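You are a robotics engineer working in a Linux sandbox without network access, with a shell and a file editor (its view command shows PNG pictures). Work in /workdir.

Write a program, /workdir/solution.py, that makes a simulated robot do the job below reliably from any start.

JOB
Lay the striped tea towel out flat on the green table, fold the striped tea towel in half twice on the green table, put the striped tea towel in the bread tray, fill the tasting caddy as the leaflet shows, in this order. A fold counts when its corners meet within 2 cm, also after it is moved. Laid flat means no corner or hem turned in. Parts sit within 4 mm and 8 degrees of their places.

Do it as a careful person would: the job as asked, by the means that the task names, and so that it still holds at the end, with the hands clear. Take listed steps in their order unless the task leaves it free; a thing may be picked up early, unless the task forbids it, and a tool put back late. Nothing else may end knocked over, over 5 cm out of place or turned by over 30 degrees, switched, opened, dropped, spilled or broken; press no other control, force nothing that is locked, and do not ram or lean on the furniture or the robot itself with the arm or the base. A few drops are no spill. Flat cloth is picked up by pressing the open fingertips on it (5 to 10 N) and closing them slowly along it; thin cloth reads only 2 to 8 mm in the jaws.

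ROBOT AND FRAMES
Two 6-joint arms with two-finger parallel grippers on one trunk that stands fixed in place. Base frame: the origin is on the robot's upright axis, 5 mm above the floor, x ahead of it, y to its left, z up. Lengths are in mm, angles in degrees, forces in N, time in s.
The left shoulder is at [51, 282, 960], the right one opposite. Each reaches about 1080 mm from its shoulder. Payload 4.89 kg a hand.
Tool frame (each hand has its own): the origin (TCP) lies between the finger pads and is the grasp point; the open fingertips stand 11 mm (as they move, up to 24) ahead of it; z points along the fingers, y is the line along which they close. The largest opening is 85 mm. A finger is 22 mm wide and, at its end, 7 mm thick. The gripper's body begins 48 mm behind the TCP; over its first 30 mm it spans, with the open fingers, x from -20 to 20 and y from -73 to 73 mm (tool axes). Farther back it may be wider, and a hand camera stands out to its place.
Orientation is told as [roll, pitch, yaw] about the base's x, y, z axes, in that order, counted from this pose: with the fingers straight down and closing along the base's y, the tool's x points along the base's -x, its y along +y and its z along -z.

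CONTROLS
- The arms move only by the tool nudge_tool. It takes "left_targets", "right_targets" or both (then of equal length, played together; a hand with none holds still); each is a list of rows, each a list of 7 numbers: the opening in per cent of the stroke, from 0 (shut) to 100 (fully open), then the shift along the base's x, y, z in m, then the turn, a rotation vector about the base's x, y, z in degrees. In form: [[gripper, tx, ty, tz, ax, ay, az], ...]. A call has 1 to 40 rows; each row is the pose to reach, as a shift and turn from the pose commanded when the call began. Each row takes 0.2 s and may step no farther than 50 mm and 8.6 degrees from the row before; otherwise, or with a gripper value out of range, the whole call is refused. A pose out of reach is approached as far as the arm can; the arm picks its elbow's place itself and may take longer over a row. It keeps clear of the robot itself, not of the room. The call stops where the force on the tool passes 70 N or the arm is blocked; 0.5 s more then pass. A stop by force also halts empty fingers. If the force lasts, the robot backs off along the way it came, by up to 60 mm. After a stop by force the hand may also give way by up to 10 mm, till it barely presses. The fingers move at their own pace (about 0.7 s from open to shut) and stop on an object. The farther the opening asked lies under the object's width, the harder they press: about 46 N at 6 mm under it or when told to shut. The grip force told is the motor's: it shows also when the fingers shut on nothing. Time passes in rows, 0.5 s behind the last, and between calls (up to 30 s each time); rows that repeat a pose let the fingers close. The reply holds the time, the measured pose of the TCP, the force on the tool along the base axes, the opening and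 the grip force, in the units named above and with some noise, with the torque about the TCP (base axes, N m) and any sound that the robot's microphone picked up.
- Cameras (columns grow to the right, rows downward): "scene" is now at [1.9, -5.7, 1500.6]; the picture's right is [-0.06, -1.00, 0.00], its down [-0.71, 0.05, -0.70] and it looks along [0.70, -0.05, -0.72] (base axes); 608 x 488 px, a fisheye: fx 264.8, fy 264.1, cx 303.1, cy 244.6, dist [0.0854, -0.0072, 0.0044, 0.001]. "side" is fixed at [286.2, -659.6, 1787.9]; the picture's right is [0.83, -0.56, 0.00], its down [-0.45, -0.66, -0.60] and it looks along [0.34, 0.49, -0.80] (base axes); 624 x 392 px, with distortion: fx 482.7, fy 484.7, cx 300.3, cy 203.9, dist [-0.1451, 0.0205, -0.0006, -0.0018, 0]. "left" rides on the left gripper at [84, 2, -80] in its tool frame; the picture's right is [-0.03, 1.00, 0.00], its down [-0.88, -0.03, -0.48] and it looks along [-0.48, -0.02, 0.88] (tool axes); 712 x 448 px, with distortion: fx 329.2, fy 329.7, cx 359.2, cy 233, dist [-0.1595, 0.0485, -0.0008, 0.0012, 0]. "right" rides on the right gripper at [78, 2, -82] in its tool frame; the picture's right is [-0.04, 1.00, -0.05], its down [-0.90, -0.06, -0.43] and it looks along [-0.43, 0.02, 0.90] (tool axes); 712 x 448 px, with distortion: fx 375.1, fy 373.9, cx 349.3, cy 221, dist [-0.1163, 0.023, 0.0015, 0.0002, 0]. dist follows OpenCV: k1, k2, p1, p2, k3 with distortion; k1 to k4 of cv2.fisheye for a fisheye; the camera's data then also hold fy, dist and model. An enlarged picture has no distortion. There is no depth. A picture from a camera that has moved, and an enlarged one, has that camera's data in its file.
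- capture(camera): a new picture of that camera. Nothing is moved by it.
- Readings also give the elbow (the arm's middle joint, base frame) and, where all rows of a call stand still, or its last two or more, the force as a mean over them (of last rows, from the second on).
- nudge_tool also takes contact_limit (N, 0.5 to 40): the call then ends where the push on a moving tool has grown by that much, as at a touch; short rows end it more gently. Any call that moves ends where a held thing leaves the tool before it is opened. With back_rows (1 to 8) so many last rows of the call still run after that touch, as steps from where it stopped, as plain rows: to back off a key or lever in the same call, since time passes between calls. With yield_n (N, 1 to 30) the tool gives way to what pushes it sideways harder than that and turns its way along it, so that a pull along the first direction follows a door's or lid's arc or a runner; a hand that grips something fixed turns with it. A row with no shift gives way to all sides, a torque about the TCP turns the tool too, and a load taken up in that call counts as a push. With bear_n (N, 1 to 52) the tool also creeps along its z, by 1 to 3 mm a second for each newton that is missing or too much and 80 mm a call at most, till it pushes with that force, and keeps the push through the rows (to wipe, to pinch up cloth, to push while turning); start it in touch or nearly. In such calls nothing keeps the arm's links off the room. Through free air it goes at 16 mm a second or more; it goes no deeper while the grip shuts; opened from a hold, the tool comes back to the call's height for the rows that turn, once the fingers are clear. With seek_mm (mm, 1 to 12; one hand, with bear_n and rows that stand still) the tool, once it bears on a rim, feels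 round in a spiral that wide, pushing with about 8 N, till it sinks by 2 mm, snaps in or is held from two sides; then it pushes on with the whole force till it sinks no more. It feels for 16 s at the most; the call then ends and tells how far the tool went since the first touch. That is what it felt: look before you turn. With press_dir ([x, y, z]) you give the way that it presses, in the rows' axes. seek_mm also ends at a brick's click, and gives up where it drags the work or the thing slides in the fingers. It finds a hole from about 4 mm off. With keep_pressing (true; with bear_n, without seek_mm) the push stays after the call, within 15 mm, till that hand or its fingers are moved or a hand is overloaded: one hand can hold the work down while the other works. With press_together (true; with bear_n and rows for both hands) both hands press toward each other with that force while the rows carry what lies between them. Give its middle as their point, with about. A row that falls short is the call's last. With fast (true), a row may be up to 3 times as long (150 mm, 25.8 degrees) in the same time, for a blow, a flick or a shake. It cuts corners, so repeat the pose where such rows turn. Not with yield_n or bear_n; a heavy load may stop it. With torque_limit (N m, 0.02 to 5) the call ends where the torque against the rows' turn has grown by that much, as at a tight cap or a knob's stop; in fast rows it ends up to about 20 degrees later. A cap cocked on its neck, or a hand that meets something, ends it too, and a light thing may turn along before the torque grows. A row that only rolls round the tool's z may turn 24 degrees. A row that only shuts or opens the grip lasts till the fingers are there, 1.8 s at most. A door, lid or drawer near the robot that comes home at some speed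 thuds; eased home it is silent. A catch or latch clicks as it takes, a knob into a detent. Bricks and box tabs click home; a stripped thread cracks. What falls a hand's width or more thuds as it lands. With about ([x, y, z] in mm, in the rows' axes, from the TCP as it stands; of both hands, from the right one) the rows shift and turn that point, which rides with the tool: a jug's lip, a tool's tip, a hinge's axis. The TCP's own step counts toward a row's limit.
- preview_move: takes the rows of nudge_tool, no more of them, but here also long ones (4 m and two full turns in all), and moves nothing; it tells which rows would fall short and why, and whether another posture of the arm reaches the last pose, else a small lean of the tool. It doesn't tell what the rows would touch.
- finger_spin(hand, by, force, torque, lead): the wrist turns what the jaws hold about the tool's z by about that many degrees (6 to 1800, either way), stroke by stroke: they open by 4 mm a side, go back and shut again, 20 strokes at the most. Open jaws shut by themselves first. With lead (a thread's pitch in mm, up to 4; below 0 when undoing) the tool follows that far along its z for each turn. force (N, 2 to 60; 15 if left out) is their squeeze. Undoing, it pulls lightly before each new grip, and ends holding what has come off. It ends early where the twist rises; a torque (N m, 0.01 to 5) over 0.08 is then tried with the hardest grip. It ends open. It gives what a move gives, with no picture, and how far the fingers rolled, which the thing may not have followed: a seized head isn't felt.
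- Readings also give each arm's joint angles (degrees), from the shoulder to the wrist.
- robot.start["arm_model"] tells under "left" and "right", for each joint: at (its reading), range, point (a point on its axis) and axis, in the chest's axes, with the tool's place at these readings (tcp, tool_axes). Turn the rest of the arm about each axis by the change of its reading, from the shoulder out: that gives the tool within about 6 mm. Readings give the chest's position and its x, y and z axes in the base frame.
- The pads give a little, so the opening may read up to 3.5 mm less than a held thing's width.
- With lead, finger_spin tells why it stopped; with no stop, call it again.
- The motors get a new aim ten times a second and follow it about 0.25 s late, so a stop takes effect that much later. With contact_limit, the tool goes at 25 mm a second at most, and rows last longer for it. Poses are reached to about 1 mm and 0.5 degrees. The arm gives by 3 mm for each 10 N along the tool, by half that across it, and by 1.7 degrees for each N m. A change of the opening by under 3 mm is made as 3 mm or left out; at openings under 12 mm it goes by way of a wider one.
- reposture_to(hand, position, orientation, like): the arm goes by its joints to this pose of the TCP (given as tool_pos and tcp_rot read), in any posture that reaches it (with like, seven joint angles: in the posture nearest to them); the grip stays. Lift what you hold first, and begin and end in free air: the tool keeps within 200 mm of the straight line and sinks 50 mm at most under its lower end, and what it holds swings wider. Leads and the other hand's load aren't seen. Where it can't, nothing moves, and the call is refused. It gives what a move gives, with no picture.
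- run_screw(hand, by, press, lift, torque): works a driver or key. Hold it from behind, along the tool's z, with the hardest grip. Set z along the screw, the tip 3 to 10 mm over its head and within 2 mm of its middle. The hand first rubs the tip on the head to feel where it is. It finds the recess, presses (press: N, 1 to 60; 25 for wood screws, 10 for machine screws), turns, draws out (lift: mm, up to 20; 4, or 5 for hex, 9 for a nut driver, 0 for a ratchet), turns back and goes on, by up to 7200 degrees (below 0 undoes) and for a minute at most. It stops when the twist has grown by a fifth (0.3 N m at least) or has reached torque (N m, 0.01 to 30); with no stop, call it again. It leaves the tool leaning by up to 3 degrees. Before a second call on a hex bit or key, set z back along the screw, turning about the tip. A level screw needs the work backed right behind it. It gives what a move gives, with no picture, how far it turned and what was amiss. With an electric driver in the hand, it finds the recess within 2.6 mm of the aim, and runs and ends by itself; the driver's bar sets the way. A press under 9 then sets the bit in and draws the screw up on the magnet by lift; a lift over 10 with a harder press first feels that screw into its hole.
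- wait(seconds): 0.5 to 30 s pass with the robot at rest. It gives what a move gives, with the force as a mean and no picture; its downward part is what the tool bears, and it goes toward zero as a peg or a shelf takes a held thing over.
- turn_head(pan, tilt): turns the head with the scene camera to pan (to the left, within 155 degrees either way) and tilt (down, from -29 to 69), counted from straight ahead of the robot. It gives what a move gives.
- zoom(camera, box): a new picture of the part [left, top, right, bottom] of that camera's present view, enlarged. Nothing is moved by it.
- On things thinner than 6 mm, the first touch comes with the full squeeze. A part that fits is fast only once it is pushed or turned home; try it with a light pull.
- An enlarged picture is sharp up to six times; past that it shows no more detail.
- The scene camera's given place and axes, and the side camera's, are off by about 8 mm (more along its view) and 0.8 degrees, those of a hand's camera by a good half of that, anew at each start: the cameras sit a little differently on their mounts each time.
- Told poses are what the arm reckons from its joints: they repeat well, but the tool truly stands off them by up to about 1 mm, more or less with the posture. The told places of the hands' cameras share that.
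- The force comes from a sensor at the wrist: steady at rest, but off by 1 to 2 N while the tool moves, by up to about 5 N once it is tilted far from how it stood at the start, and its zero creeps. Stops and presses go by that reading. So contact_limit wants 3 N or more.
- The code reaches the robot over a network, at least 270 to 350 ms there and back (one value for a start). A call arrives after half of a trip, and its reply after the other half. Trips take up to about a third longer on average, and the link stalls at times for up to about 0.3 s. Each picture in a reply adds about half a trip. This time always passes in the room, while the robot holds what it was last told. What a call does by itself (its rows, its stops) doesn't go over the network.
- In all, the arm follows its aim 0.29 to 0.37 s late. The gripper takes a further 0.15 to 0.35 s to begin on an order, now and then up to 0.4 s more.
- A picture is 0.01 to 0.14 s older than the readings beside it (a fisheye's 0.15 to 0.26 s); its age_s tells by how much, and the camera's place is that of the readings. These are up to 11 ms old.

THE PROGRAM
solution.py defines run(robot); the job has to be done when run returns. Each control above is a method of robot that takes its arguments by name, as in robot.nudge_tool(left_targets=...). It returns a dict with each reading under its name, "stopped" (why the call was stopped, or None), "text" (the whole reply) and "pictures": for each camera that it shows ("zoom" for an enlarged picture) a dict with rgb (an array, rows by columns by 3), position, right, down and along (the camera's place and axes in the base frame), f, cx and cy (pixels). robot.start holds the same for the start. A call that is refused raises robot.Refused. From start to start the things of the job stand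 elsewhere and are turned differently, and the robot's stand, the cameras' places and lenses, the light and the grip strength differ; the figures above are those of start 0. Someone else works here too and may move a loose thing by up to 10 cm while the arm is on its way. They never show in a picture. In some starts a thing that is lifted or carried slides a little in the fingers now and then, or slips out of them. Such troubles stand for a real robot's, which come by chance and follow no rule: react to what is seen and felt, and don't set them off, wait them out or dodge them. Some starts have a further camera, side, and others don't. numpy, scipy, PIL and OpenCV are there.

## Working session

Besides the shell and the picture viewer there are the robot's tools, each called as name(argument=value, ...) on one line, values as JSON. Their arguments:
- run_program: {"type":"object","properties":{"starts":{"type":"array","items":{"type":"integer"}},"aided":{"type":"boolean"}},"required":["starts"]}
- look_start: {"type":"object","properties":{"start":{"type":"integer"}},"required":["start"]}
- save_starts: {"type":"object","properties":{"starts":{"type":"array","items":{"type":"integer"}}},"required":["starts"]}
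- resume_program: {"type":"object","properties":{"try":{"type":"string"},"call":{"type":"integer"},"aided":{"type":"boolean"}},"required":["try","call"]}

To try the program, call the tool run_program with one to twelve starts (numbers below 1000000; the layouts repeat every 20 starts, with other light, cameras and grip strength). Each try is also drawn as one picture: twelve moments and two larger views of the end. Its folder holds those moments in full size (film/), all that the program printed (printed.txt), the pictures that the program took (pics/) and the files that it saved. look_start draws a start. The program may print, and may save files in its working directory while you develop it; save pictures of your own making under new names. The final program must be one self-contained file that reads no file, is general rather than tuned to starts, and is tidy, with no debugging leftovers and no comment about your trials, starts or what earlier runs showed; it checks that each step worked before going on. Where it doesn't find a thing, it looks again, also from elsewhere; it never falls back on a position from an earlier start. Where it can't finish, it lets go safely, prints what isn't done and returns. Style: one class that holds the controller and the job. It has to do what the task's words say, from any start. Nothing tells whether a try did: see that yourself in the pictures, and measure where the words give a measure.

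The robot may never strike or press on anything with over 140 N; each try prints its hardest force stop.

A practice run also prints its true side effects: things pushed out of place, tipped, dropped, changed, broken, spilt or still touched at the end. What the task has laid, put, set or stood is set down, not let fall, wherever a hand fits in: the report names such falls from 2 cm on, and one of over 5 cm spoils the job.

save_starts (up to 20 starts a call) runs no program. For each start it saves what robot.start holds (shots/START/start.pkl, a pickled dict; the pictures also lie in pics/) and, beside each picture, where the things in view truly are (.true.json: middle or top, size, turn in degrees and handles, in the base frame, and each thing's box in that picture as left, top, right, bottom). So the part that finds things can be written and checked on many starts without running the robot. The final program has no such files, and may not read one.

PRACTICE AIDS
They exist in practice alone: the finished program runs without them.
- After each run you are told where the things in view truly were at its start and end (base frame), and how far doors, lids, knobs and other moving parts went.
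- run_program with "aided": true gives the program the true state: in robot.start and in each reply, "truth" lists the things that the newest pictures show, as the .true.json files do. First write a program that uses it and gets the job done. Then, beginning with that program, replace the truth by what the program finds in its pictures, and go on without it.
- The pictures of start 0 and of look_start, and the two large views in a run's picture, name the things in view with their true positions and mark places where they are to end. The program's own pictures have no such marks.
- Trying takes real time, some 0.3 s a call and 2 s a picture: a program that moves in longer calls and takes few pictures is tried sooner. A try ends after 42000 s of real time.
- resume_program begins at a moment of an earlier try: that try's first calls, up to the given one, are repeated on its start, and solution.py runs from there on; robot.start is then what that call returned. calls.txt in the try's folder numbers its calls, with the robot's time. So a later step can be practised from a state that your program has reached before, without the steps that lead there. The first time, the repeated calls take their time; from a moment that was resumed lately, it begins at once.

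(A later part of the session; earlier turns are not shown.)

run_program(starts=[150,151,152,153,154,155,156,157,158,159,160,146], aided=false)

```text
start 150: the program ran to its end; ended at 990 s after 390 calls; force stops 0; side effects: none; picture: runs/087_start150/film.png
truly, at the start (base frame, mm): striped tea towel middle [790.0, -7.0, 759.0], its own corners [[894.0, -24.0, 739.0], [862.0, -93.0, 739.0], [637.0, -25.0, 739.0], [741.0, 52.0, 760.0]], 21% lying open; green table top [874.0, 30.0, 738.0], turned -93.0 degrees; bread tray top [880.0, 292.0, 743.0], turned -99.0 degrees; strawberry jam jar middle [619.0, -113.0, 759.0], turned 172.0 degrees; spoon pot middle [924.0, -352.0, 761.0], turned 155.0 degrees; marmalade jar middle [664.0, -339.0, 759.0], turned 163.0 degrees; spoon pot middle [911.0, -229.0, 761.0], turned -173.0 degrees; blueberry jam jar middle [938.0, -106.0, 759.0], turned -179.0 degrees; spoon pot middle [622.0, -213.0, 761.0], turned -159.0 degrees; tasting caddy middle [797.0, -301.0, 749.0], turned -80.0 degrees; plain mini bagel middle [662.0, -508.0, 750.0], turned -130.0 degrees; cocoa mini bagel middle [761.0, -499.0, 750.0], turned -81.0 degrees; dowel middle [867.0, -522.0, 815.0], turned -171.0 degrees
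truly, at the end (base frame, mm): striped tea towel middle [874.0, 298.0, 750.0], its own corners [[789.0, 383.0, 749.0], [794.0, 370.0, 755.0], [780.0, 371.0, 758.0], [791.0, 378.0, 744.0]], 26% lying open; green table top [874.0, 30.0, 738.0], turned -93.0 degrees; bread tray top [880.0, 292.0, 743.0], turned -99.0 degrees; strawberry jam jar middle [764.0, -252.0, 770.0], turned 157.0 degrees; spoon pot middle [826.0, -296.0, 773.0], turned 90.0 degrees; marmalade jar middle [774.0, -305.0, 770.0], turned -146.0 degrees; spoon pot middle [817.0, -244.0, 773.0], turned -173.0 degrees; blueberry jam jar middle [783.0, -358.0, 770.0], turned -174.0 degrees; spoon pot middle [834.0, -348.0, 773.0], turned 153.0 degrees; green tea mini bagel middle [626.0, -587.0, 750.0], turned 96.0 degrees; plain mini bagel middle [662.0, -508.0, 750.0], turned -130.0 degrees; collar middle [592.0, -720.0, 746.0], turned 167.0 degrees; plain mini bagel middle [748.0, -579.0, 750.0], turned 168.0 degrees; cocoa mini bagel middle [761.0, -499.0, 750.0], turned -81.0 degrees; collar middle [587.0, -820.0, 746.0], turned 157.0 degrees

start 151: the program ran to its end; ended at 962 s after 372 calls; force stops 0; side effects: none; picture: runs/087_start151/film.png
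truly, at the start (base frame, mm): striped tea towel middle [740.0, 143.0, 761.0], its own corners [[847.0, 173.0, 742.0], [702.0, 238.0, 740.0], [665.0, 146.0, 750.0], [774.0, 183.0, 768.0]], 18% lying open; green table top [859.0, 172.0, 739.0], turned -84.0 degrees; bread tray top [821.0, 490.0, 744.0], turned -80.0 degrees; strawberry jam jar middle [720.0, -10.0, 761.0], turned 158.0 degrees; spoon pot middle [836.0, 36.0, 763.0], turned 136.0 degrees; marmalade jar middle [730.0, -252.0, 761.0], turned 178.0 degrees; spoon pot middle [942.0, -154.0, 763.0], turned -166.0 degrees; blueberry jam jar middle [639.0, -178.0, 761.0], turned -148.0 degrees; spoon pot middle [952.0, -218.0, 763.0], turned -138.0 degrees; plain mini bagel middle [674.0, -335.0, 750.0], turned -132.0 degrees; bread tray middle [821.0, 490.0, 754.0], turned -80.0 degrees; tasting caddy middle [840.0, -165.0, 750.0], turned -91.0 degrees; cocoa mini bagel middle [758.0, -377.0, 750.0], turned -12.0 degrees; green tea mini bagel middle [698.0, -463.0, 750.0], turned 82.0 degrees
truly, at the end (base frame, mm): striped tea towel middle [818.0, 490.0, 750.0], its own corners [[709.0, 539.0, 748.0], [709.0, 546.0, 751.0], [708.0, 537.0, 751.0], [713.0, 538.0, 746.0]], 26% lying open; green table top [859.0, 172.0, 739.0], turned -84.0 degrees; bread tray top [821.0, 490.0, 744.0], turned -80.0 degrees; strawberry jam jar middle [815.0, -107.0, 773.0], turned 149.0 degrees; spoon pot middle [870.0, -222.0, 776.0], turned 127.0 degrees; marmalade jar middle [814.0, -164.0, 773.0], turned -143.0 degrees; spoon pot middle [871.0, -108.0, 776.0], turned -122.0 degrees; blueberry jam jar middle [814.0, -221.0, 773.0], turned -115.0 degrees; spoon pot middle [871.0, -166.0, 776.0], turned -54.0 degrees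; green tea mini bagel middle [698.0, -463.0, 750.0], turned 82.0 degrees; collar middle [707.0, -587.0, 746.0], turned 157.0 degrees; plain mini bagel middle [674.0, -335.0, 750.0], turned -132.0 degrees; folded yellow t-shirt middle [734.0, 739.0, 788.0]; collar middle [716.0, -720.0, 746.0], turned 160.0 degrees; collar middle [772.0, -633.0, 746.0], turned -151.0 degrees

start 152: the program ran to its end; ended at 1059 s after 405 calls; force stops 0; side effects: none; picture: runs/087_start152/film.png
truly, at the start (base frame, mm): striped tea towel middle [774.0, 44.0, 761.0], its own corners [[884.0, 17.0, 740.0], [787.0, 8.0, 740.0], [627.0, 6.0, 740.0], [735.0, 89.0, 767.0]], 21% lying open; green table top [867.0, 81.0, 739.0], turned -88.0 degrees; bread tray top [785.0, 396.0, 745.0], turned -97.0 degrees; strawberry jam jar middle [948.0, -168.0, 762.0], turned 168.0 degrees; spoon pot middle [805.0, -65.0, 765.0], turned 164.0 degrees; marmalade jar middle [682.0, -178.0, 762.0], turned 175.0 degrees; spoon pot middle [657.0, -316.0, 765.0], turned -175.0 degrees; blueberry jam jar middle [720.0, -94.0, 762.0], turned -162.0 degrees; spoon pot middle [952.0, -334.0, 765.0], turned 161.0 degrees; tasting caddy middle [813.0, -252.0, 751.0], turned -92.0 degrees; plain mini bagel middle [675.0, -408.0, 751.0], turned -89.0 degrees; cocoa mini bagel middle [765.0, -437.0, 751.0], turned -75.0 degrees; dowel middle [912.0, -410.0, 821.0], turned -151.0 degrees; green tea mini bagel middle [666.0, -534.0, 751.0], turned 48.0 degrees; dowel middle [943.0, -457.0, 821.0], turned -151.0 degrees
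truly, at the end (base frame, mm): striped tea towel middle [777.0, 401.0, 749.0], its own corners [[685.0, 479.0, 746.0], [685.0, 475.0, 756.0], [686.0, 480.0, 753.0], [687.0, 476.0, 748.0]], 26% lying open; green table top [867.0, 81.0, 739.0], turned -88.0 degrees; bread tray top [785.0, 396.0, 745.0], turned -97.0 degrees; strawberry jam jar middle [789.0, -193.0, 774.0], turned 169.0 degrees; spoon pot middle [847.0, -195.0, 777.0], turned 130.0 degrees; marmalade jar middle [786.0, -252.0, 774.0], turned -153.0 degrees; spoon pot middle [844.0, -312.0, 777.0], turned 122.0 degrees; blueberry jam jar middle [785.0, -310.0, 774.0], turned -164.0 degrees; spoon pot middle [846.0, -253.0, 777.0], turned -73.0 degrees; green tea mini bagel middle [666.0, -534.0, 751.0], turned 48.0 degrees; plain mini bagel middle [675.0, -408.0, 751.0], turned -89.0 degrees; collar middle [649.0, -728.0, 747.0], turned -138.0 degrees; collar middle [716.0, -648.0, 747.0], turned 165.0 degrees; folded yellow t-shirt middle [784.0, 655.0, 788.0]; cocoa mini bagel middle [765.0, -437.0, 751.0], turned -75.0 degrees; plain mini bagel middle [789.0, -538.0, 751.0], turned -171.0 degrees

start 153: the program ran to its end; ended at 892 s after 344 calls; force stops 0; side effects: none; picture: runs/087_start153/film.png
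truly, at the start (base frame, mm): striped tea towel middle [786.0, 7.0, 769.0], its own corners [[880.0, -36.0, 749.0], [854.0, 19.0, 763.0], [639.0, -32.0, 749.0], [732.0, 43.0, 785.0]], 19% lying open; green table top [880.0, 29.0, 748.0], turned -91.0 degrees; bread tray top [806.0, 307.0, 753.0], turned -109.0 degrees; strawberry jam jar middle [671.0, -154.0, 769.0], turned 174.0 degrees; spoon pot middle [862.0, -173.0, 772.0], turned 146.0 degrees; marmalade jar middle [699.0, -250.0, 769.0], turned -173.0 degrees; spoon pot middle [938.0, -207.0, 772.0], turned -143.0 degrees; blueberry jam jar middle [638.0, -338.0, 769.0], turned 167.0 degrees; spoon pot middle [941.0, -350.0, 772.0], turned 153.0 degrees; bread tray middle [806.0, 307.0, 764.0], turned -109.0 degrees; plain mini bagel middle [632.0, -477.0, 760.0], turned -136.0 degrees; tasting caddy middle [821.0, -314.0, 759.0], turned -80.0 degrees; dowel middle [849.0, -500.0, 824.0], turned -172.0 degrees; green tea mini bagel middle [644.0, -569.0, 760.0], turned 26.0 degrees; cocoa mini bagel middle [722.0, -546.0, 760.0], turned -43.0 degrees; dowel middle [856.0, -548.0, 824.0], turned -172.0 degrees
truly, at the end (base frame, mm): striped tea towel middle [795.0, 319.0, 758.0], its own corners [[722.0, 413.0, 756.0], [719.0, 413.0, 758.0], [715.0, 411.0, 761.0], [722.0, 411.0, 754.0]], 26% lying open; green table top [880.0, 29.0, 748.0], turned -91.0 degrees; bread tray top [806.0, 307.0, 753.0], turned -109.0 degrees; strawberry jam jar middle [787.0, -264.0, 781.0], turned 158.0 degrees; spoon pot middle [839.0, -255.0, 783.0], turned 171.0 degrees; marmalade jar middle [797.0, -318.0, 781.0], turned -126.0 degrees; spoon pot middle [860.0, -363.0, 783.0], turned 128.0 degrees; blueberry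 jam jar middle [805.0, -374.0, 781.0], turned 44.0 degrees; spoon pot middle [850.0, -308.0, 783.0], turned 116.0 degrees; plain mini bagel middle [632.0, -477.0, 760.0], turned -136.0 degrees; green tea mini bagel middle [644.0, -569.0, 760.0], turned 26.0 degrees; cocoa mini bagel middle [722.0, -546.0, 760.0], turned -43.0 degrees; collar middle [631.0, -724.0, 756.0], turned 140.0 degrees; plain mini bagel middle [727.0, -627.0, 760.0], turned -180.0 degrees; dowel middle [849.0, -500.0, 824.0], turned -172.0 degrees; dowel middle [856.0, -548.0, 824.0], turned -172.0 degrees

start 154: the program ran to its end; ended at 938 s after 370 calls; force stops 0; side effects: none; picture: runs/087_start154/film.png
truly, at the start (base frame, mm): striped tea towel middle [766.0, 110.0, 756.0], its own corners [[878.0, 96.0, 737.0], [835.0, 136.0, 737.0], [641.0, 77.0, 737.0], [768.0, 145.0, 756.0]], 19% lying open; green table top [855.0, 155.0, 736.0], turned -83.0 degrees; bread tray top [812.0, 384.0, 741.0], turned -127.0 degrees; strawberry jam jar middle [954.0, -149.0, 757.0], turned -133.0 degrees; spoon pot middle [944.0, -220.0, 759.0], turned -154.0 degrees; marmalade jar middle [845.0, -36.0, 757.0], turned 179.0 degrees; spoon pot middle [649.0, -59.0, 759.0], turned -172.0 degrees; blueberry jam jar middle [682.0, -187.0, 757.0], turned -164.0 degrees; spoon pot middle [743.0, -180.0, 759.0], turned -176.0 degrees; plain mini bagel middle [673.0, -355.0, 747.0], turned -84.0 degrees; bread tray middle [812.0, 384.0, 752.0], turned -127.0 degrees; tasting caddy middle [845.0, -177.0, 747.0], turned -89.0 degrees; cocoa mini bagel middle [815.0, -379.0, 747.0], turned -8.0 degrees
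truly, at the end (base frame, mm): striped tea towel middle [814.0, 429.0, 745.0], its own corners [[772.0, 542.0, 744.0], [769.0, 539.0, 751.0], [770.0, 537.0, 752.0], [772.0, 538.0, 742.0]], 26% lying open; green table top [855.0, 155.0, 736.0], turned -83.0 degrees; bread tray top [817.0, 409.0, 741.0], turned -130.0 degrees; strawberry jam jar middle [819.0, -125.0, 768.0], turned -129.0 degrees; spoon pot middle [872.0, -123.0, 770.0], turned -146.0 degrees; marmalade jar middle [820.0, -178.0, 768.0], turned -159.0 degrees; spoon pot middle [875.0, -229.0, 770.0], turned 120.0 degrees; blueberry jam jar middle [821.0, -231.0, 768.0], turned -130.0 degrees; spoon pot middle [874.0, -177.0, 770.0], turned -129.0 degrees; green tea mini bagel middle [710.0, -495.0, 747.0], turned 22.0 degrees; plain mini bagel middle [673.0, -355.0, 747.0], turned -84.0 degrees; folded yellow t-shirt middle [723.0, 720.0, 785.0]; collar middle [747.0, -587.0, 744.0], turned -162.0 degrees; folded yellow t-shirt middle [729.0, 720.0, 765.0]; collar middle [728.0, -690.0, 744.0], turned 171.0 degrees; folded yellow t-shirt middle [722.0, 725.0, 746.0]

start 155: the program ran to its end; ended at 1104 s after 406 calls; force stops 0; side effects: none; picture: runs/087_start155/film.png
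truly, at the start (base frame, mm): striped tea towel middle [772.0, -7.0, 764.0], its own corners [[893.0, -10.0, 746.0], [808.0, 34.0, 746.0], [624.0, -47.0, 746.0], [756.0, 28.0, 794.0]], 20% lying open; green table top [872.0, -2.0, 745.0], turned -95.0 degrees; bread tray top [780.0, 226.0, 750.0], turned -98.0 degrees; strawberry jam jar middle [909.0, -389.0, 765.0], turned 171.0 degrees; spoon pot middle [613.0, -152.0, 767.0], turned 173.0 degrees; marmalade jar middle [774.0, -129.0, 765.0], turned -171.0 degrees; spoon pot middle [914.0, -280.0, 767.0], turned 154.0 degrees; blueberry jam jar middle [597.0, -292.0, 765.0], turned 172.0 degrees; spoon pot middle [682.0, -280.0, 767.0], turned 176.0 degrees; bread tray middle [780.0, 226.0, 760.0], turned -98.0 degrees; cocoa mini bagel middle [689.0, -495.0, 755.0], turned -101.0 degrees; plain mini bagel middle [588.0, -493.0, 755.0], turned -148.0 degrees; plain mini bagel middle [727.0, -571.0, 755.0], turned -137.0 degrees; green tea mini bagel middle [588.0, -594.0, 755.0], turned 83.0 degrees; dowel middle [892.0, -555.0, 824.0], turned 148.0 degrees; dowel middle [867.0, -601.0, 824.0], turned 148.0 degrees
truly, at the end (base frame, mm): striped tea towel middle [777.0, 253.0, 754.0], its own corners [[677.0, 320.0, 755.0], [687.0, 324.0, 751.0], [682.0, 323.0, 752.0], [680.0, 327.0, 754.0]], 25% lying open; green table top [872.0, -2.0, 745.0], turned -95.0 degrees; bread tray top [782.0, 241.0, 750.0], turned -97.0 degrees; strawberry jam jar middle [780.0, -268.0, 776.0], turned 171.0 degrees; spoon pot middle [831.0, -285.0, 779.0], turned 156.0 degrees; marmalade jar middle [763.0, -319.0, 776.0], turned 154.0 degrees; spoon pot middle [797.0, -385.0, 779.0], turned 78.0 degrees; blueberry jam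 jar middle [747.0, -369.0, 776.0], turned -167.0 degrees; spoon pot middle [814.0, -335.0, 779.0], turned -150.0 degrees; plain mini bagel middle [588.0, -493.0, 755.0], turned -148.0 degrees; green tea mini bagel middle [588.0, -594.0, 755.0], turned 83.0 degrees; collar middle [586.0, -675.0, 753.0], turned -142.0 degrees; cocoa mini bagel middle [689.0, -495.0, 755.0], turned -101.0 degrees; plain mini bagel middle [727.0, -571.0, 755.0], turned -137.0 degrees; dowel middle [839.0, -640.0, 824.0], turned 148.0 degrees; collar middle [562.0, -835.0, 753.0], turned 169.0 degrees

start 156: the program ran to its end; ended at 1322 s after 468 calls; force stops 0; side effects: none; picture: runs/087_start156/film.png
truly, at the start (base frame, mm): striped tea towel middle [726.0, 75.0, 753.0], its own corners [[863.0, 91.0, 733.0], [743.0, 96.0, 732.0], [710.0, 29.0, 732.0], [719.0, 108.0, 771.0]], 20% lying open; green table top [864.0, 100.0, 731.0], turned -86.0 degrees; bread tray top [801.0, 326.0, 736.0], turned -76.0 degrees; strawberry jam jar middle [662.0, -114.0, 752.0], turned -144.0 degrees; spoon pot middle [860.0, -21.0, 755.0], turned -166.0 degrees; marmalade jar middle [724.0, -147.0, 752.0], turned -175.0 degrees; spoon pot middle [974.0, -150.0, 755.0], turned -180.0 degrees; blueberry jam jar middle [737.0, -216.0, 752.0], turned 176.0 degrees; spoon pot middle [950.0, -234.0, 755.0], turned -175.0 degrees; tasting caddy middle [833.0, -238.0, 742.0], turned -96.0 degrees; plain mini bagel middle [643.0, -392.0, 743.0], turned -151.0 degrees; bread tray middle [801.0, 326.0, 747.0], turned -76.0 degrees; cocoa mini bagel middle [791.0, -420.0, 743.0], turned -81.0 degrees; green tea mini bagel middle [680.0, -525.0, 743.0], turned 54.0 degrees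; dowel middle [1000.0, -433.0, 811.0], turned 145.0 degrees; dowel middle [972.0, -474.0, 811.0], turned 145.0 degrees
truly, at the end (base frame, mm): striped tea towel middle [794.0, 342.0, 742.0], its own corners [[682.0, 384.0, 738.0], [692.0, 380.0, 749.0], [686.0, 385.0, 755.0], [683.0, 378.0, 738.0]], 25% lying open; green table top [864.0, 100.0, 731.0], turned -86.0 degrees; bread tray top [799.0, 341.0, 736.0], turned -76.0 degrees; strawberry jam jar middle [814.0, -181.0, 764.0], turned -164.0 degrees; spoon pot middle [863.0, -241.0, 766.0], turned -147.0 degrees; marmalade jar middle [808.0, -236.0, 764.0], turned -173.0 degrees; spoon pot middle [857.0, -294.0, 766.0], turned 116.0 degrees; blueberry jam jar middle [803.0, -290.0, 764.0], turned -152.0 degrees; spoon pot middle [867.0, -187.0, 766.0], turned -150.0 degrees; green tea mini bagel middle [680.0, -525.0, 743.0], turned 54.0 degrees; plain mini bagel middle [643.0, -392.0, 743.0], turned -151.0 degrees; folded yellow t-shirt middle [723.0, 690.0, 780.0]; folded yellow t-shirt middle [729.0, 687.0, 760.0]; collar middle [718.0, -663.0, 739.0], turned -167.0 degrees; collar middle [670.0, -742.0, 739.0], turned -157.0 degrees; folded yellow t-shirt middle [725.0, 694.0, 741.0]

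start 157: the program ran to its end; ended at 3661 s after 1348 calls; force stops 0; side effects: none; picture: runs/087_start157/film.png
truly, at the start (base frame, mm): striped tea towel middle [819.0, -79.0, 761.0], its own corners [[928.0, -133.0, 742.0], [878.0, -109.0, 742.0], [660.0, -79.0, 742.0], [805.0, -26.0, 756.0]], 22% lying open; bread tray top [832.0, 249.0, 746.0], turned -67.0 degrees; strawberry jam jar middle [900.0, -428.0, 764.0], turned 166.0 degrees; spoon pot middle [626.0, -406.0, 767.0], turned -170.0 degrees; marmalade jar middle [653.0, -235.0, 764.0], turned 158.0 degrees; spoon pot middle [910.0, -354.0, 767.0], turned -163.0 degrees; blueberry jam jar middle [631.0, -322.0, 764.0], turned 178.0 degrees; spoon pot middle [888.0, -222.0, 767.0], turned -178.0 degrees; plain mini bagel middle [615.0, -516.0, 753.0], turned -126.0 degrees; cocoa mini bagel middle [722.0, -559.0, 753.0], turned -83.0 degrees; tasting caddy middle [793.0, -367.0, 753.0], turned -94.0 degrees; bread tray middle [832.0, 249.0, 756.0], turned -67.0 degrees; green tea mini bagel middle [587.0, -643.0, 753.0], turned 8.0 degrees; plain mini bagel middle [685.0, -642.0, 753.0], turned 152.0 degrees; dowel middle [788.0, -630.0, 821.0], turned 126.0 degrees; dowel middle [868.0, -577.0, 821.0], turned 126.0 degrees
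truly, at the end (base frame, mm): striped tea towel middle [820.0, 252.0, 751.0], its own corners [[702.0, 278.0, 753.0], [702.0, 270.0, 756.0], [702.0, 269.0, 757.0], [704.0, 271.0, 748.0]], 26% lying open; green table top [882.0, -52.0, 741.0], turned -96.0 degrees; bread tray top [830.0, 253.0, 746.0], turned -69.0 degrees; strawberry jam jar middle [770.0, -304.0, 777.0], turned 176.0 degrees; spoon pot middle [821.0, -429.0, 780.0], turned 138.0 degrees; marmalade jar middle [685.0, -287.0, 764.0], turned 153.0 degrees; spoon pot middle [830.0, -308.0, 780.0], turned -160.0 degrees; blueberry jam jar middle [631.0, -322.0, 764.0], turned 178.0 degrees; spoon pot middle [826.0, -368.0, 780.0], turned 123.0 degrees; plain mini bagel middle [615.0, -516.0, 753.0], turned -126.0 degrees; green tea mini bagel middle [587.0, -643.0, 753.0], turned 8.0 degrees; collar middle [571.0, -736.0, 749.0], turned 151.0 degrees; plain mini bagel middle [685.0, -642.0, 753.0], turned 152.0 degrees; cocoa mini bagel middle [722.0, -559.0, 753.0], turned -83.0 degrees; dowel middle [788.0, -630.0, 821.0], turned 126.0 degrees; dowel middle [828.0, -605.0, 821.0], turned 126.0 degrees
Stopped, since not all the parts sit in the caddy. Not done: fill the tasting caddy.

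start 158: the program ran to its end; ended at 1048 s after 400 calls; force stops 0; side effects: none; picture: runs/087_start158/film.png
truly, at the start (base frame, mm): striped tea towel middle [777.0, 68.0, 767.0], its own corners [[897.0, 78.0, 748.0], [808.0, 113.0, 748.0], [634.0, 13.0, 748.0], [756.0, 102.0, 796.0]], 20% lying open; green table top [875.0, 84.0, 747.0], turned -89.0 degrees; bread tray top [832.0, 305.0, 752.0], turned -40.0 degrees; strawberry jam jar middle [769.0, -78.0, 770.0], turned -179.0 degrees; spoon pot middle [978.0, -132.0, 773.0], turned -140.0 degrees; marmalade jar middle [649.0, -251.0, 770.0], turned 150.0 degrees; spoon pot middle [934.0, -218.0, 773.0], turned -142.0 degrees; blueberry jam jar middle [634.0, -329.0, 770.0], turned -149.0 degrees; spoon pot middle [1053.0, -334.0, 773.0], turned -164.0 degrees; plain mini bagel middle [635.0, -407.0, 758.0], turned -106.0 degrees; bread tray middle [832.0, 305.0, 762.0], turned -40.0 degrees; tasting caddy middle [829.0, -254.0, 759.0], turned -59.0 degrees; cocoa mini bagel middle [745.0, -471.0, 758.0], turned -27.0 degrees; green tea mini bagel middle [656.0, -543.0, 758.0], turned 2.0 degrees
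truly, at the end (base frame, mm): striped tea towel middle [822.0, 337.0, 757.0], its own corners [[714.0, 293.0, 758.0], [705.0, 303.0, 762.0], [713.0, 295.0, 763.0], [713.0, 295.0, 753.0]], 26% lying open; green table top [875.0, 84.0, 747.0], turned -89.0 degrees; bread tray top [827.0, 338.0, 752.0], turned -38.0 degrees; strawberry jam jar middle [776.0, -217.0, 783.0], turned 171.0 degrees; spoon pot middle [857.0, -238.0, 786.0], turned -175.0 degrees; marmalade jar middle [806.0, -267.0, 783.0], turned 126.0 degrees; spoon pot middle [827.0, -187.0, 786.0], turned -138.0 degrees; blueberry jam jar middle [836.0, -319.0, 783.0], turned 109.0 degrees; spoon pot middle [887.0, -288.0, 786.0], turned 151.0 degrees; green tea mini bagel middle [656.0, -543.0, 758.0], turned 2.0 degrees; plain mini bagel middle [635.0, -407.0, 758.0], turned -106.0 degrees; collar middle [689.0, -616.0, 755.0], turned 142.0 degrees; cocoa mini bagel middle [745.0, -471.0, 758.0], turned -27.0 degrees; folded yellow t-shirt middle [800.0, 659.0, 796.0]; collar middle [668.0, -776.0, 755.0], turned -119.0 degrees

start 159: the program ran to its end; ended at 1197 s after 454 calls; force stops 0; side effects: none; picture: runs/087_start159/film.png
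truly, at the start (base frame, mm): striped tea towel middle [780.0, 21.0, 757.0], its own corners [[863.0, 33.0, 755.0], [838.0, 64.0, 759.0], [640.0, -31.0, 735.0], [763.0, 55.0, 753.0]], 18% lying open; green table top [881.0, 33.0, 734.0], turned -90.0 degrees; bread tray top [883.0, 256.0, 740.0], turned -110.0 degrees; strawberry jam jar middle [925.0, -302.0, 755.0], turned 150.0 degrees; spoon pot middle [652.0, -252.0, 757.0], turned -173.0 degrees; marmalade jar middle [919.0, -116.0, 755.0], turned -145.0 degrees; spoon pot middle [677.0, -338.0, 757.0], turned -153.0 degrees; blueberry jam jar middle [960.0, -224.0, 755.0], turned 166.0 degrees; spoon pot middle [769.0, -141.0, 757.0], turned 175.0 degrees; plain mini bagel middle [693.0, -472.0, 746.0], turned -113.0 degrees; tasting caddy middle [823.0, -301.0, 745.0], turned -108.0 degrees; green tea mini bagel middle [649.0, -575.0, 746.0], turned 54.0 degrees; cocoa mini bagel middle [772.0, -503.0, 746.0], turned -28.0 degrees; dowel middle [906.0, -494.0, 809.0], turned -170.0 degrees
truly, at the end (base frame, mm): striped tea towel middle [877.0, 299.0, 743.0], its own corners [[807.0, 397.0, 745.0], [806.0, 395.0, 746.0], [804.0, 395.0, 747.0], [810.0, 392.0, 742.0]], 26% lying open; green table top [881.0, 33.0, 734.0], turned -90.0 degrees; bread tray top [887.0, 288.0, 740.0], turned -111.0 degrees; strawberry jam jar middle [816.0, -242.0, 767.0], turned 156.0 degrees; spoon pot middle [834.0, -361.0, 769.0], turned 156.0 degrees; marmalade jar middle [800.0, -293.0, 767.0], turned -133.0 degrees; spoon pot middle [851.0, -311.0, 769.0], turned -113.0 degrees; blueberry jam jar middle [783.0, -344.0, 767.0], turned -170.0 degrees; spoon pot middle [867.0, -259.0, 769.0], turned 165.0 degrees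; green tea mini bagel middle [649.0, -575.0, 746.0], turned 54.0 degrees; plain mini bagel middle [693.0, -472.0, 746.0], turned -113.0 degrees; collar middle [677.0, -692.0, 742.0], turned 156.0 degrees; cocoa mini bagel middle [772.0, -503.0, 746.0], turned -28.0 degrees; collar middle [639.0, -790.0, 742.0], turned 158.0 degrees

start 160: the program ran to its end; ended at 1592 s after 561 calls; force stops 0; side effects: none; picture: runs/087_start160/film.png
truly, at the start (base frame, mm): striped tea towel middle [772.0, 56.0, 761.0], its own corners [[882.0, 35.0, 736.0], [822.0, 92.0, 739.0], [730.0, -36.0, 736.0], [674.0, 41.0, 758.0]], 15% lying open; green table top [872.0, 38.0, 735.0], turned -92.0 degrees; bread tray top [768.0, 340.0, 740.0], turned -126.0 degrees; strawberry jam jar middle [692.0, -264.0, 757.0], turned -157.0 degrees; spoon pot middle [850.0, -169.0, 759.0], turned 168.0 degrees; marmalade jar middle [652.0, -214.0, 757.0], turned -177.0 degrees; spoon pot middle [916.0, -262.0, 759.0], turned -167.0 degrees; blueberry jam jar middle [685.0, -122.0, 757.0], turned -146.0 degrees; spoon pot middle [934.0, -337.0, 759.0], turned -165.0 degrees; bread tray middle [768.0, 340.0, 750.0], turned -126.0 degrees; plain mini bagel middle [601.0, -485.0, 747.0], turned -170.0 degrees; tasting caddy middle [806.0, -296.0, 746.0], turned -93.0 degrees; cocoa mini bagel middle [725.0, -485.0, 747.0], turned -84.0 degrees; green tea mini bagel middle [638.0, -569.0, 747.0], turned 57.0 degrees; folded yellow t-shirt middle [829.0, 616.0, 784.0]
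truly, at the end (base frame, mm): striped tea towel middle [761.0, 351.0, 746.0], its own corners [[716.0, 460.0, 743.0], [723.0, 452.0, 750.0], [720.0, 463.0, 754.0], [720.0, 460.0, 741.0]], 26% lying open; green table top [872.0, 38.0, 735.0], turned -92.0 degrees; bread tray top [768.0, 340.0, 740.0], turned -126.0 degrees; strawberry jam jar middle [783.0, -238.0, 769.0], turned -86.0 degrees; spoon pot middle [834.0, -354.0, 771.0], turned 96.0 degrees; marmalade jar middle [782.0, -294.0, 769.0], turned -157.0 degrees; spoon pot middle [840.0, -242.0, 771.0], turned -170.0 degrees; blueberry jam jar middle [779.0, -350.0, 769.0], turned -126.0 degrees; spoon pot middle [837.0, -297.0, 771.0], turned -112.0 degrees; plain mini bagel middle [601.0, -485.0, 747.0], turned -170.0 degrees; green tea mini bagel middle [638.0, -569.0, 747.0], turned 57.0 degrees; collar middle [632.0, -658.0, 742.0], turned -168.0 degrees; cocoa mini bagel middle [725.0, -485.0, 747.0], turned -84.0 degrees; plain mini bagel middle [761.0, -569.0, 747.0], turned -140.0 degrees; collar middle [589.0, -791.0, 742.0], turned 173.0 degrees

start 146: the program ran to its end; ended at 1096 s after 427 calls; force stops 0; side effects: none; picture: runs/087_start146/film.png
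truly, at the start (base frame, mm): striped tea towel middle [750.0, 72.0, 756.0], its own corners [[868.0, 100.0, 738.0], [740.0, 210.0, 738.0], [691.0, 166.0, 738.0], [790.0, -46.0, 769.0]], 25% lying open; green table top [877.0, 37.0, 737.0], turned -91.0 degrees; bread tray top [743.0, 317.0, 742.0], turned -92.0 degrees; strawberry jam jar middle [649.0, -196.0, 757.0], turned 129.0 degrees; spoon pot middle [911.0, -146.0, 759.0], turned 160.0 degrees; marmalade jar middle [917.0, -308.0, 757.0], turned -177.0 degrees; spoon pot middle [692.0, -153.0, 759.0], turned 175.0 degrees; blueberry jam jar middle [934.0, -251.0, 757.0], turned -136.0 degrees; spoon pot middle [651.0, -343.0, 759.0], turned 157.0 degrees; plain mini bagel middle [662.0, -450.0, 749.0], turned -148.0 degrees; cocoa mini bagel middle [769.0, -478.0, 749.0], turned -100.0 degrees; tasting caddy middle [814.0, -287.0, 747.0], turned -89.0 degrees; dowel middle [906.0, -509.0, 816.0], turned 178.0 degrees; plain mini bagel middle [755.0, -560.0, 749.0], turned -163.0 degrees; green tea mini bagel middle [639.0, -570.0, 749.0], turned 22.0 degrees; dowel middle [904.0, -558.0, 816.0], turned 178.0 degrees
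truly, at the end (base frame, mm): striped tea towel middle [735.0, 316.0, 749.0], its own corners [[643.0, 391.0, 747.0], [639.0, 394.0, 749.0], [637.0, 391.0, 757.0], [642.0, 386.0, 743.0]], 26% lying open; green table top [877.0, 37.0, 737.0], turned -91.0 degrees; bread tray top [743.0, 317.0, 742.0], turned -92.0 degrees; strawberry jam jar middle [789.0, -235.0, 768.0], turned 122.0 degrees; spoon pot middle [842.0, -288.0, 771.0], turned -157.0 degrees; marmalade jar middle [789.0, -288.0, 768.0], turned -4.0 degrees; spoon pot middle [842.0, -233.0, 771.0], turned 166.0 degrees; blueberry jam jar middle [791.0, -341.0, 768.0], turned -89.0 degrees; spoon pot middle [844.0, -339.0, 771.0], turned 105.0 degrees; green tea mini bagel middle [639.0, -570.0, 749.0], turned 22.0 degrees; plain mini bagel middle [662.0, -450.0, 749.0], turned -148.0 degrees; collar middle [689.0, -682.0, 745.0], turned -172.0 degrees; plain mini bagel middle [755.0, -560.0, 749.0], turned -163.0 degrees; cocoa mini bagel middle [769.0, -478.0, 749.0], turned -100.0 degrees
```

```bash
cd /workdir && ls && cmp solution.py final_086.py && echo same && wc solution.py && ls runs | tail -20 && ls runs/087_start157 | head && ls runs/087_start157/pics | wc -l
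```

```text
__pycache__
a.out
b.out
build.py
cal5.pkl
cand_071.py
cand_073.py
core.py
dev.py
dj.py
drop.py
drop2.py
drop3.py
ds
e.py
e71.py
e72.py
e74.py
e80.py
e81.py
e82.py
exp.py
f0.py
f1.py
f2.py
fake.py
fimg.py
fin.py
fin85.py
final_066.py
final_074.py
final_083.py
final_084.py
final_086.py
folds.py
foldset.pkl
keys.py
keys2.py
lay.py
lay2.pkl
lay2.py
lib0.py
lint.py
lint2.py
m.py
mont.py
pics
pmap.py
rp.py
runs
s.sh
s115.pkl
s99.py
sheet.py
shots
solution.py
spread.pkl
src
src_039
src_042
src_050
src_051
src_055
src_058
src_059
src_065
src_066
src_073
src_074
src_083
src_084
src_086
src_old
start0
story.py
sv.sh
t1.py
t10.py
t11.py
t12.py
t13.py
t14.py
t15.py
t16.py
t17.py
t18.py
t19.py
t2.py
t20.py
t21.py
t22.py
t23.py
t24.py
t25.py
t26.py
t27.py
t28.py
t29.py
t3.py
t30.py
t31.py
t32.py
t33.py
t34.py
t35.py
t36.py
t37.py
t38.py
t39.py
t4.py
t40.py
t41.py
t42.py
t43.py
t44.out
t44.py
t44s.py
t45.py
t46.py
t47.py
t48.py
t49.py
t5.py
t50.py
t51.py
t52.py
t53.py
t54.py
t55.py
t56.py
t57.py
t58.py
t59.py
t6.py
t60.py
t61.py
t62.py
t63.out
t63.py
t64.py
t65.py
t66.py
t67.py
t68.py
t69.py
t7.py
t70.py
t71.py
t8.py
t9.py
t90.py
t91.py
t91a.log
t92.pkl
t92.py
t93.pkl
t93.py
t94.py
t95.py
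t96.py
up.sh
v
same
  2305  15647 129068 solution.py
085_start141
085_start142
085_start143
085_start144
085_start145
085_start147
085_start148
085_start149
087_start146
087_start150
087_start151
087_start152
087_start153
087_start154
087_start155
087_start156
087_start157
087_start158
087_start159
087_start160
calls.txt
film
film.png
pics
printed.txt
solution.py
880
```

```bash
cd /workdir && wc src/*.py && cat src/p_parts.py
```

```text
   156    777   5856 src/a_head.py
    57    375   3198 src/b_calib.py
   321   2317  17097 src/c_things.py
   133    979   7073 src/d_towel.py
   198   1317  11511 src/m_motion.py
   263   1896  16121 src/n_survey.py
   254   1769  14760 src/p_parts.py
   207   1465  12726 src/q_cloth.py
   420   2918  24650 src/r_towel.py
   314   1952  17428 src/s_fold.py
     4      3     45 src/z_run.py
  2327  15768 130465 total

    # ------------------------------------------------------------ jars and pots

    def part_grip(self, part, foot, axes, opening, lift=0.0, place=None):
        """The waypoint at which the pads lie on the upper half of a part."""
        place = part["place"] if place is None else place
        pads = at(place, self.floor + foot + lift + PART_HEIGHT[part["kind"]] * self.scale - 10)
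        return pads - 10 * axes[:, 2], axes, opening

    def plan_carry(self, part, goal, foot, extra=0.0):
        """The hand and its axes for taking a part and for setting it down upright, with room at both ends."""
        room = self.room_map(np.maximum(self.relief(self.others(part)), extra))
        width, plans = 36 * self.scale, []
        for hand, lean in itertools.product(("right", "left"), (0, 10, -10, 18, -18, 25, -25, -32, -38)):
            ends = []
            for place, level, opening, wish in ((part["place"], part["foot"], width + 14, 12),
                                                (goal, foot, width + 8, 7)):
                choices = [(-1e3, None)]
                for spin in range(-150, 151, 10) if lean >= 0 else (*range(110, 171, 10), *range(-170, -109, 10)):
                    yaw = self.outward(hand, place) + SIDE[hand] * 9 + spin
                    grip = self.part_grip(part, level, attitude(yaw, lean, yaw), opening, place=place)
                    if min(self.slack(hand, grip[0] + lift * UP, grip[1]) for lift in (0, 90)) > 6:
                        free = self.clearance(room, self.balls(hand, *grip))
                        choices.append((min(free - wish, 0) - 0.02 * abs(spin), grip[1]))
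                ends.append(max(choices, key=lambda choice: choice[0]))
            plans.append((ends[0][0] + ends[1][0] - 0.15 * abs(lean), hand, ends[0][1], ends[1][1]))
            if plans[-1][0] > -3:
                break
        merit, *plan = max(plans, key=lambda p: p[0])
        if merit < -100:
            raise Trouble(f"the {part['kind']} part is out of reach")
        return plan

    def spot_part(self, part, view):
        """Search a view for a part around its place and note where it stands; tell whether it was found."""
        found = [p for p in self.sightings([view], part["place"] - 175, part["place"] + 175)
                 if p["kind"] == part["kind"] and all(dist(p["place"], other["place"]) > 25 for other in self.others(part))]
        if found:
            part.update(found[0])
            self.centre(part, view)
        return bool(found)

    def centre(self, part, view):
        """Note a part's exact place; tell whether the view shows it there."""
        place = centre_part(view, part, self.floor, self.scale)
        if place is not None:
            part["place"] = place
        return place is not None

    def swing(self, hand, goal, height=130.0, **options):
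        """Travel with one hand while the other one rests."""
        self.retire(OTHER[hand])
        return self.travel({hand: goal}, height, **options)

    def take_part(self, part, goal, foot, extra):
        """Find a part anew and grip it; tell the hand and its axes for setting it down, or None."""
        if not any(self.spot_part(part, self.look_at(part["place"], *side, 5, 12))
                   for side in ((0, 270), (50, 340), (-50, 380))):
            self.parts = self.others(part)
            return None
        opening = 36 * self.scale + 14
        hand, axes, end_axes = self.plan_carry(part, goal, foot, extra)
        if (self.swing(hand, self.part_grip(part, part["foot"], axes, opening, 42), settle=1)
                and self.centre(part, self.look(hand))
                and self.grasp(hand, self.part_grip(part, part["foot"], axes, opening)[0], 36 * self.scale)):
            return hand, end_axes
        return None

    def holds_part(self, hand):
        return self.gap(hand) > 36 * self.scale - 5 > self.opening[hand]

    def release_part(self, hand):
        self.move({hand: [(None, None, max(36 * self.scale, self.gap(hand)) + 8)]}, settle=1)
        self.move({hand: [(self.aim[hand][0] + 60 * UP, None, None)]}, speed=120)

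    def headroom(self, hand, part, place, extra):
        """How high over the table a held part has to be to clear what stands on its way to a place."""
        heights = cv2.dilate(np.maximum(self.relief(self.others(part)), extra), disc(48 / CELL))
        return np.clip(heights[self.cell_of(np.linspace(self.aim[hand][0][:2], place[:2], 40))].max() + 14, 42, 85)

    def set_down(self, hand, part, place, foot, axes, extra):
        """Carry a held part to a place and lower it; tell whether it stands there."""
        lift = self.headroom(hand, part, place, extra) - foot
        over, near, seat, deep = (self.part_grip(part, foot, axes, None, up, place) for up in (lift, foot + 8, 0, -14))
        if not self.swing(hand, over, over[0][2] - self.floor, speed=140, settle=1) or not self.holds_part(hand):
            return False
        if foot and self.bare_cells([self.look(hand)], self.cells)[0][shrink(self.under_caddy(), 3)].mean() > 0.06:
            return False
        self.move({hand: [near]}, speed=60)
        for limit in (5, 7):
            if self.pose(hand)[0][2] > seat[0][2] + 2.5:
                self.move({hand: [deep]}, speed=15, contact_limit=limit)
                self.debug("touch", self.pose(hand)[0][2] - seat[0][2])
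        if foot and self.pose(hand)[0][2] > seat[0][2] + 6:
            self.move({hand: [(None, None, None)]}, settle=2, bear_n=8, seek_mm=5, press_dir=[0, 0, -1])
        return self.holds_part(hand) and abs(self.pose(hand)[0][2] - seat[0][2]) < (6 if foot else 12)

    def carry_part(self, part, goal, foot=0.0, extra=0.0):
        """Move a part to a place on the table, or into a socket whose floor is at foot; tell whether it got there."""
        self.fumbled = part["kind"]
        taken = self.take_part(part, goal, foot, extra)
        if taken is None:
            return False
        hand, axes = taken
        home = part["place"], part["foot"], self.aim[hand][1]
        there = self.set_down(hand, part, goal, foot, axes, extra)
        if there:
            self.fumbled = None
            part.update(place=np.array(goal), foot=foot)
        if there or self.holds_part(hand) and self.set_down(hand, part, *home, extra):
            self.release_part(hand)
        else:
            self.parts = self.others(part)
            self.lower_part(hand)
        return there

    def others(self, part):
        return [other for other in self.parts if other is not part]

    def nearer(self, place):
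        return "right" if self.on_table(place)[1] < 100 else "left"

    def look_at(self, place, yaw, height, back, off):
        """Look at a place with the nearer hand, from a side that is counted from the arm's direction."""
        hand = self.nearer(place)
        self.swing(hand, self.vantage(hand, place, yaw + self.outward(hand, place), height, back, off), settle=1)
        view = self.look(hand)
        if self.verge[self.cell_of(place)]:
            self.carve(view)
        return view

    def grasp(self, hand, position, width):
        """Lower the open fingers round a part and close them; where that fails, rise again. Tell whether it held."""
        opening = self.opening[hand]
        if self.move({hand: [(position + up * UP, None, None) for up in (30, 0)]}, speed=50, contact_limit=6):
            self.move({hand: [(None, None, 36 * self.scale - 7)]}, settle=2)
            if abs(self.gap(hand) - width) < 4.5 and self.state[hand + "_gripper_force"] > 5:
                return True
            self.move({hand: [(None, None, opening)]})
        self.move({hand: [(position + 70 * UP, None, None)]})
        return False

    # ------------------------------------------------------------ parts that have fallen over

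    def locate(self, part, views, region=True):
        """Search a region for a part in any pose; note its place and whether it has fallen, and tell its pose or None."""
        free = region & ~grow((self.leaflet > 0) | self.covers(*self.tray), 15 / CELL)
        places = [other["place"] for other in self.others(part)]
        for place in places:
            free &= np.linalg.norm(self.cells - place, axis=-1) > 28
        pose = find_pose(views, part["kind"], self.cells, free & self.top, free & self.verge, places, self.floor, self.scale)
        if pose is not None:
            part.update(place=pose[:2], fallen=pose[4] < 65,
                        foot=SOCKET_FLOOR * self.scale * self.under_caddy()[self.cell_of(pose)])
        return pose

    def inspect(self, part):
        """Look at a part from three sides; tell its pose if it is there and has fallen."""
        views = [self.look_at(part["place"], yaw, 280, 0, 30) for yaw in (-90, 0, 90)]
        if part["kind"] == "pot" and any(self.spot_part(part, view) for view in views):
            return None
        radius = 120 if part["fallen"] else 45
        pose = self.locate(part, views, np.linalg.norm(self.cells - part["place"], axis=-1) < radius)
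        if pose is None and part["fallen"]:
            self.parts = self.others(part)
        return pose if part["fallen"] else None

    def note_fallen(self, views):
        """Search the views and the verge for missing parts, and see that those of a kind that was fumbled are upright."""
        if len(self.parts) < len(SOCKETS):
            views = views + [self.look_at(self.spot(depth, -self.breadth / 2 - 40), yaw, 360, 0, 15)
                             for depth, yaw in ((100, -50), (100, 50), (300, 50), (300, -30))]
            self.note_things(views)
        for kind, count in PART_COUNT.items():
            for _ in range(count - sum(part["kind"] == kind for part in self.parts)):
                part = {"kind": kind}
                if self.locate(part, views) is not None:
                    self.parts.append(part)
        for part in self.parts:
            if part["kind"] == self.fumbled and not part["fallen"]:
                self.inspect(part)
        self.fumbled = None

    def leeway(self, room, hand, position, axes, opening):
        """The clearance of a hand at a pose, up to 10 mm; far below zero where the arm cannot work there."""
        twist = self.wrist_yaw(hand, position, axes) - self.straight(hand, position, axes)
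        if min(self.slack(hand, position + lift * UP, axes) for lift in (0, 90)) < 6 or abs(twist) > 165:
            return -1e3
        return min(self.clearance(room, self.balls(hand, position, axes, opening)), 10.0)

    def free_place(self, room):
        """A place well within the table where there is room to tip a part upright."""
        def merit(place):
            hand = self.nearer(place)
            outward = self.outward(hand, place)
            position = at(place + 12 * heading(outward), self.floor + 35)
            start, end = ([self.leeway(room, hand, position, attitude(outward + spin, lean, outward + spin), 70.0)
                           for spin in spins] for lean, spins in ((30, (90, -90)), (-60, TIP_SPINS)))
            return (min(*start, max(end)) + 0.1 * min(room[0][self.cell_of(place)], 120)
                    - 0.01 * dist(place, self.spot(150, min(self.bed, 40))))

        bare = shrink(self.top, 65 / CELL) & ~self.covers(*self.tray)
        return max(self.cells[::10, ::10][bare[::10, ::10]], key=merit)

    def plan_righting(self, part, pose, extra):
        """The hand, the width and the two tool poses with which to bring a fallen part to a free place.

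        Given room, leaning fingers take it by its wall and tip it upright. Otherwise they take it by its wall or
        by its ends and lay it crosswise to the arm, where both its ends can be seen.
        """
        axis, length, plans = part_axis(pose), PART_HEIGHT[part["kind"]] * self.scale, []
        self.neighbours[self.covers(pose[:2], pose[3], length + 14, 36 * self.scale + 14)] = 0
        beside = self.neighbours * self.verge[self.cell_of(pose)]
        room = self.room_map(np.maximum(self.relief(self.others(part)), np.maximum(beside, extra)))
        goal = self.free_place(room)
        outward, end_outward = (self.outward(self.nearer(place), place) for place in (pose, goal))
        ways = [(quarter, lean, 0, spin) for quarter in range(0, 4, 1 if abs(pose[4]) < 30 else 2)
                for lean in (0, 12, 25, -12, -25, -38) for spin in ((0,) if quarter % 2 else (90, -90))]
        if pose[4] < -65 or pose[2] < self.floor + 25 and abs(wrap(pose[3] - outward, 180)) > 50:
            ways += [(2, 30, 90, spin) for spin in TIP_SPINS]
        for hand, (quarter, lean, tip, spin) in itertools.product(HANDS, ways):
            yaw, end_yaw = (pose[3] if pose[4] > -65 else outward + 90) + 90 * quarter, end_outward + spin
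            axes, end_axes = attitude(yaw, lean, yaw), attitude(end_yaw, lean - tip, end_yaw)
            offset, change = 6 * UP + (6 * axis if tip else 0) - 10 * axes[:, 2], end_axes @ axes.T
            height = abs(change[2] @ axis) * length / 2 + np.linalg.norm(change[:2] @ axis) * 18 * self.scale
            ends = (pose[:3] + offset, axes), (at(goal, self.floor + height) + change @ offset, end_axes)
            width = length if quarter % 2 else 36 * self.scale
            cost = 0.1 * abs(lean) + 2 * (quarter % 2) + 0.5 * SIDE[hand] - 0.06 * tip
            plans.append((min(self.leeway(room, hand, *end, width + 16) for end in ends) - cost, hand, width, *ends))
        merit, *plan = max(plans, key=lambda p: p[0])
        if merit < -100:
            raise Trouble(f"the {part['kind']} part has rolled out of reach")
        return plan

    def stand_up(self, extra=0.0):
        """If a part has fallen over, stand it upright at a free place; tell whether there was one."""
        part = next((part for part in self.parts if part["fallen"]), None)
        for _ in range(4 if part else 0):
            pose = self.inspect(part)
            if pose is None:
                break
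            hand, width, (position, axes), (goal, end_axes) = self.plan_righting(part, pose, extra)
            if self.swing(hand, (position + 50 * UP, axes, width + 16), settle=1) and self.grasp(hand, position, width):
                height = self.headroom(hand, part, goal, extra) + 36
                self.swing(hand, (goal + 18 * UP, end_axes, None), height, speed=140, settle=2)
                part["place"] = self.pose(hand)[0][:2]
                self.lower_part(hand)
        return part is not None

    def lower_part(self, hand):
        """Lower a held part till it touches, and let it go."""
        if self.holds_part(hand):
            self.move({hand: [(at(self.aim[hand][0], self.floor + 15), None, None)]}, speed=15, contact_limit=5)
        self.release_part(hand)
```

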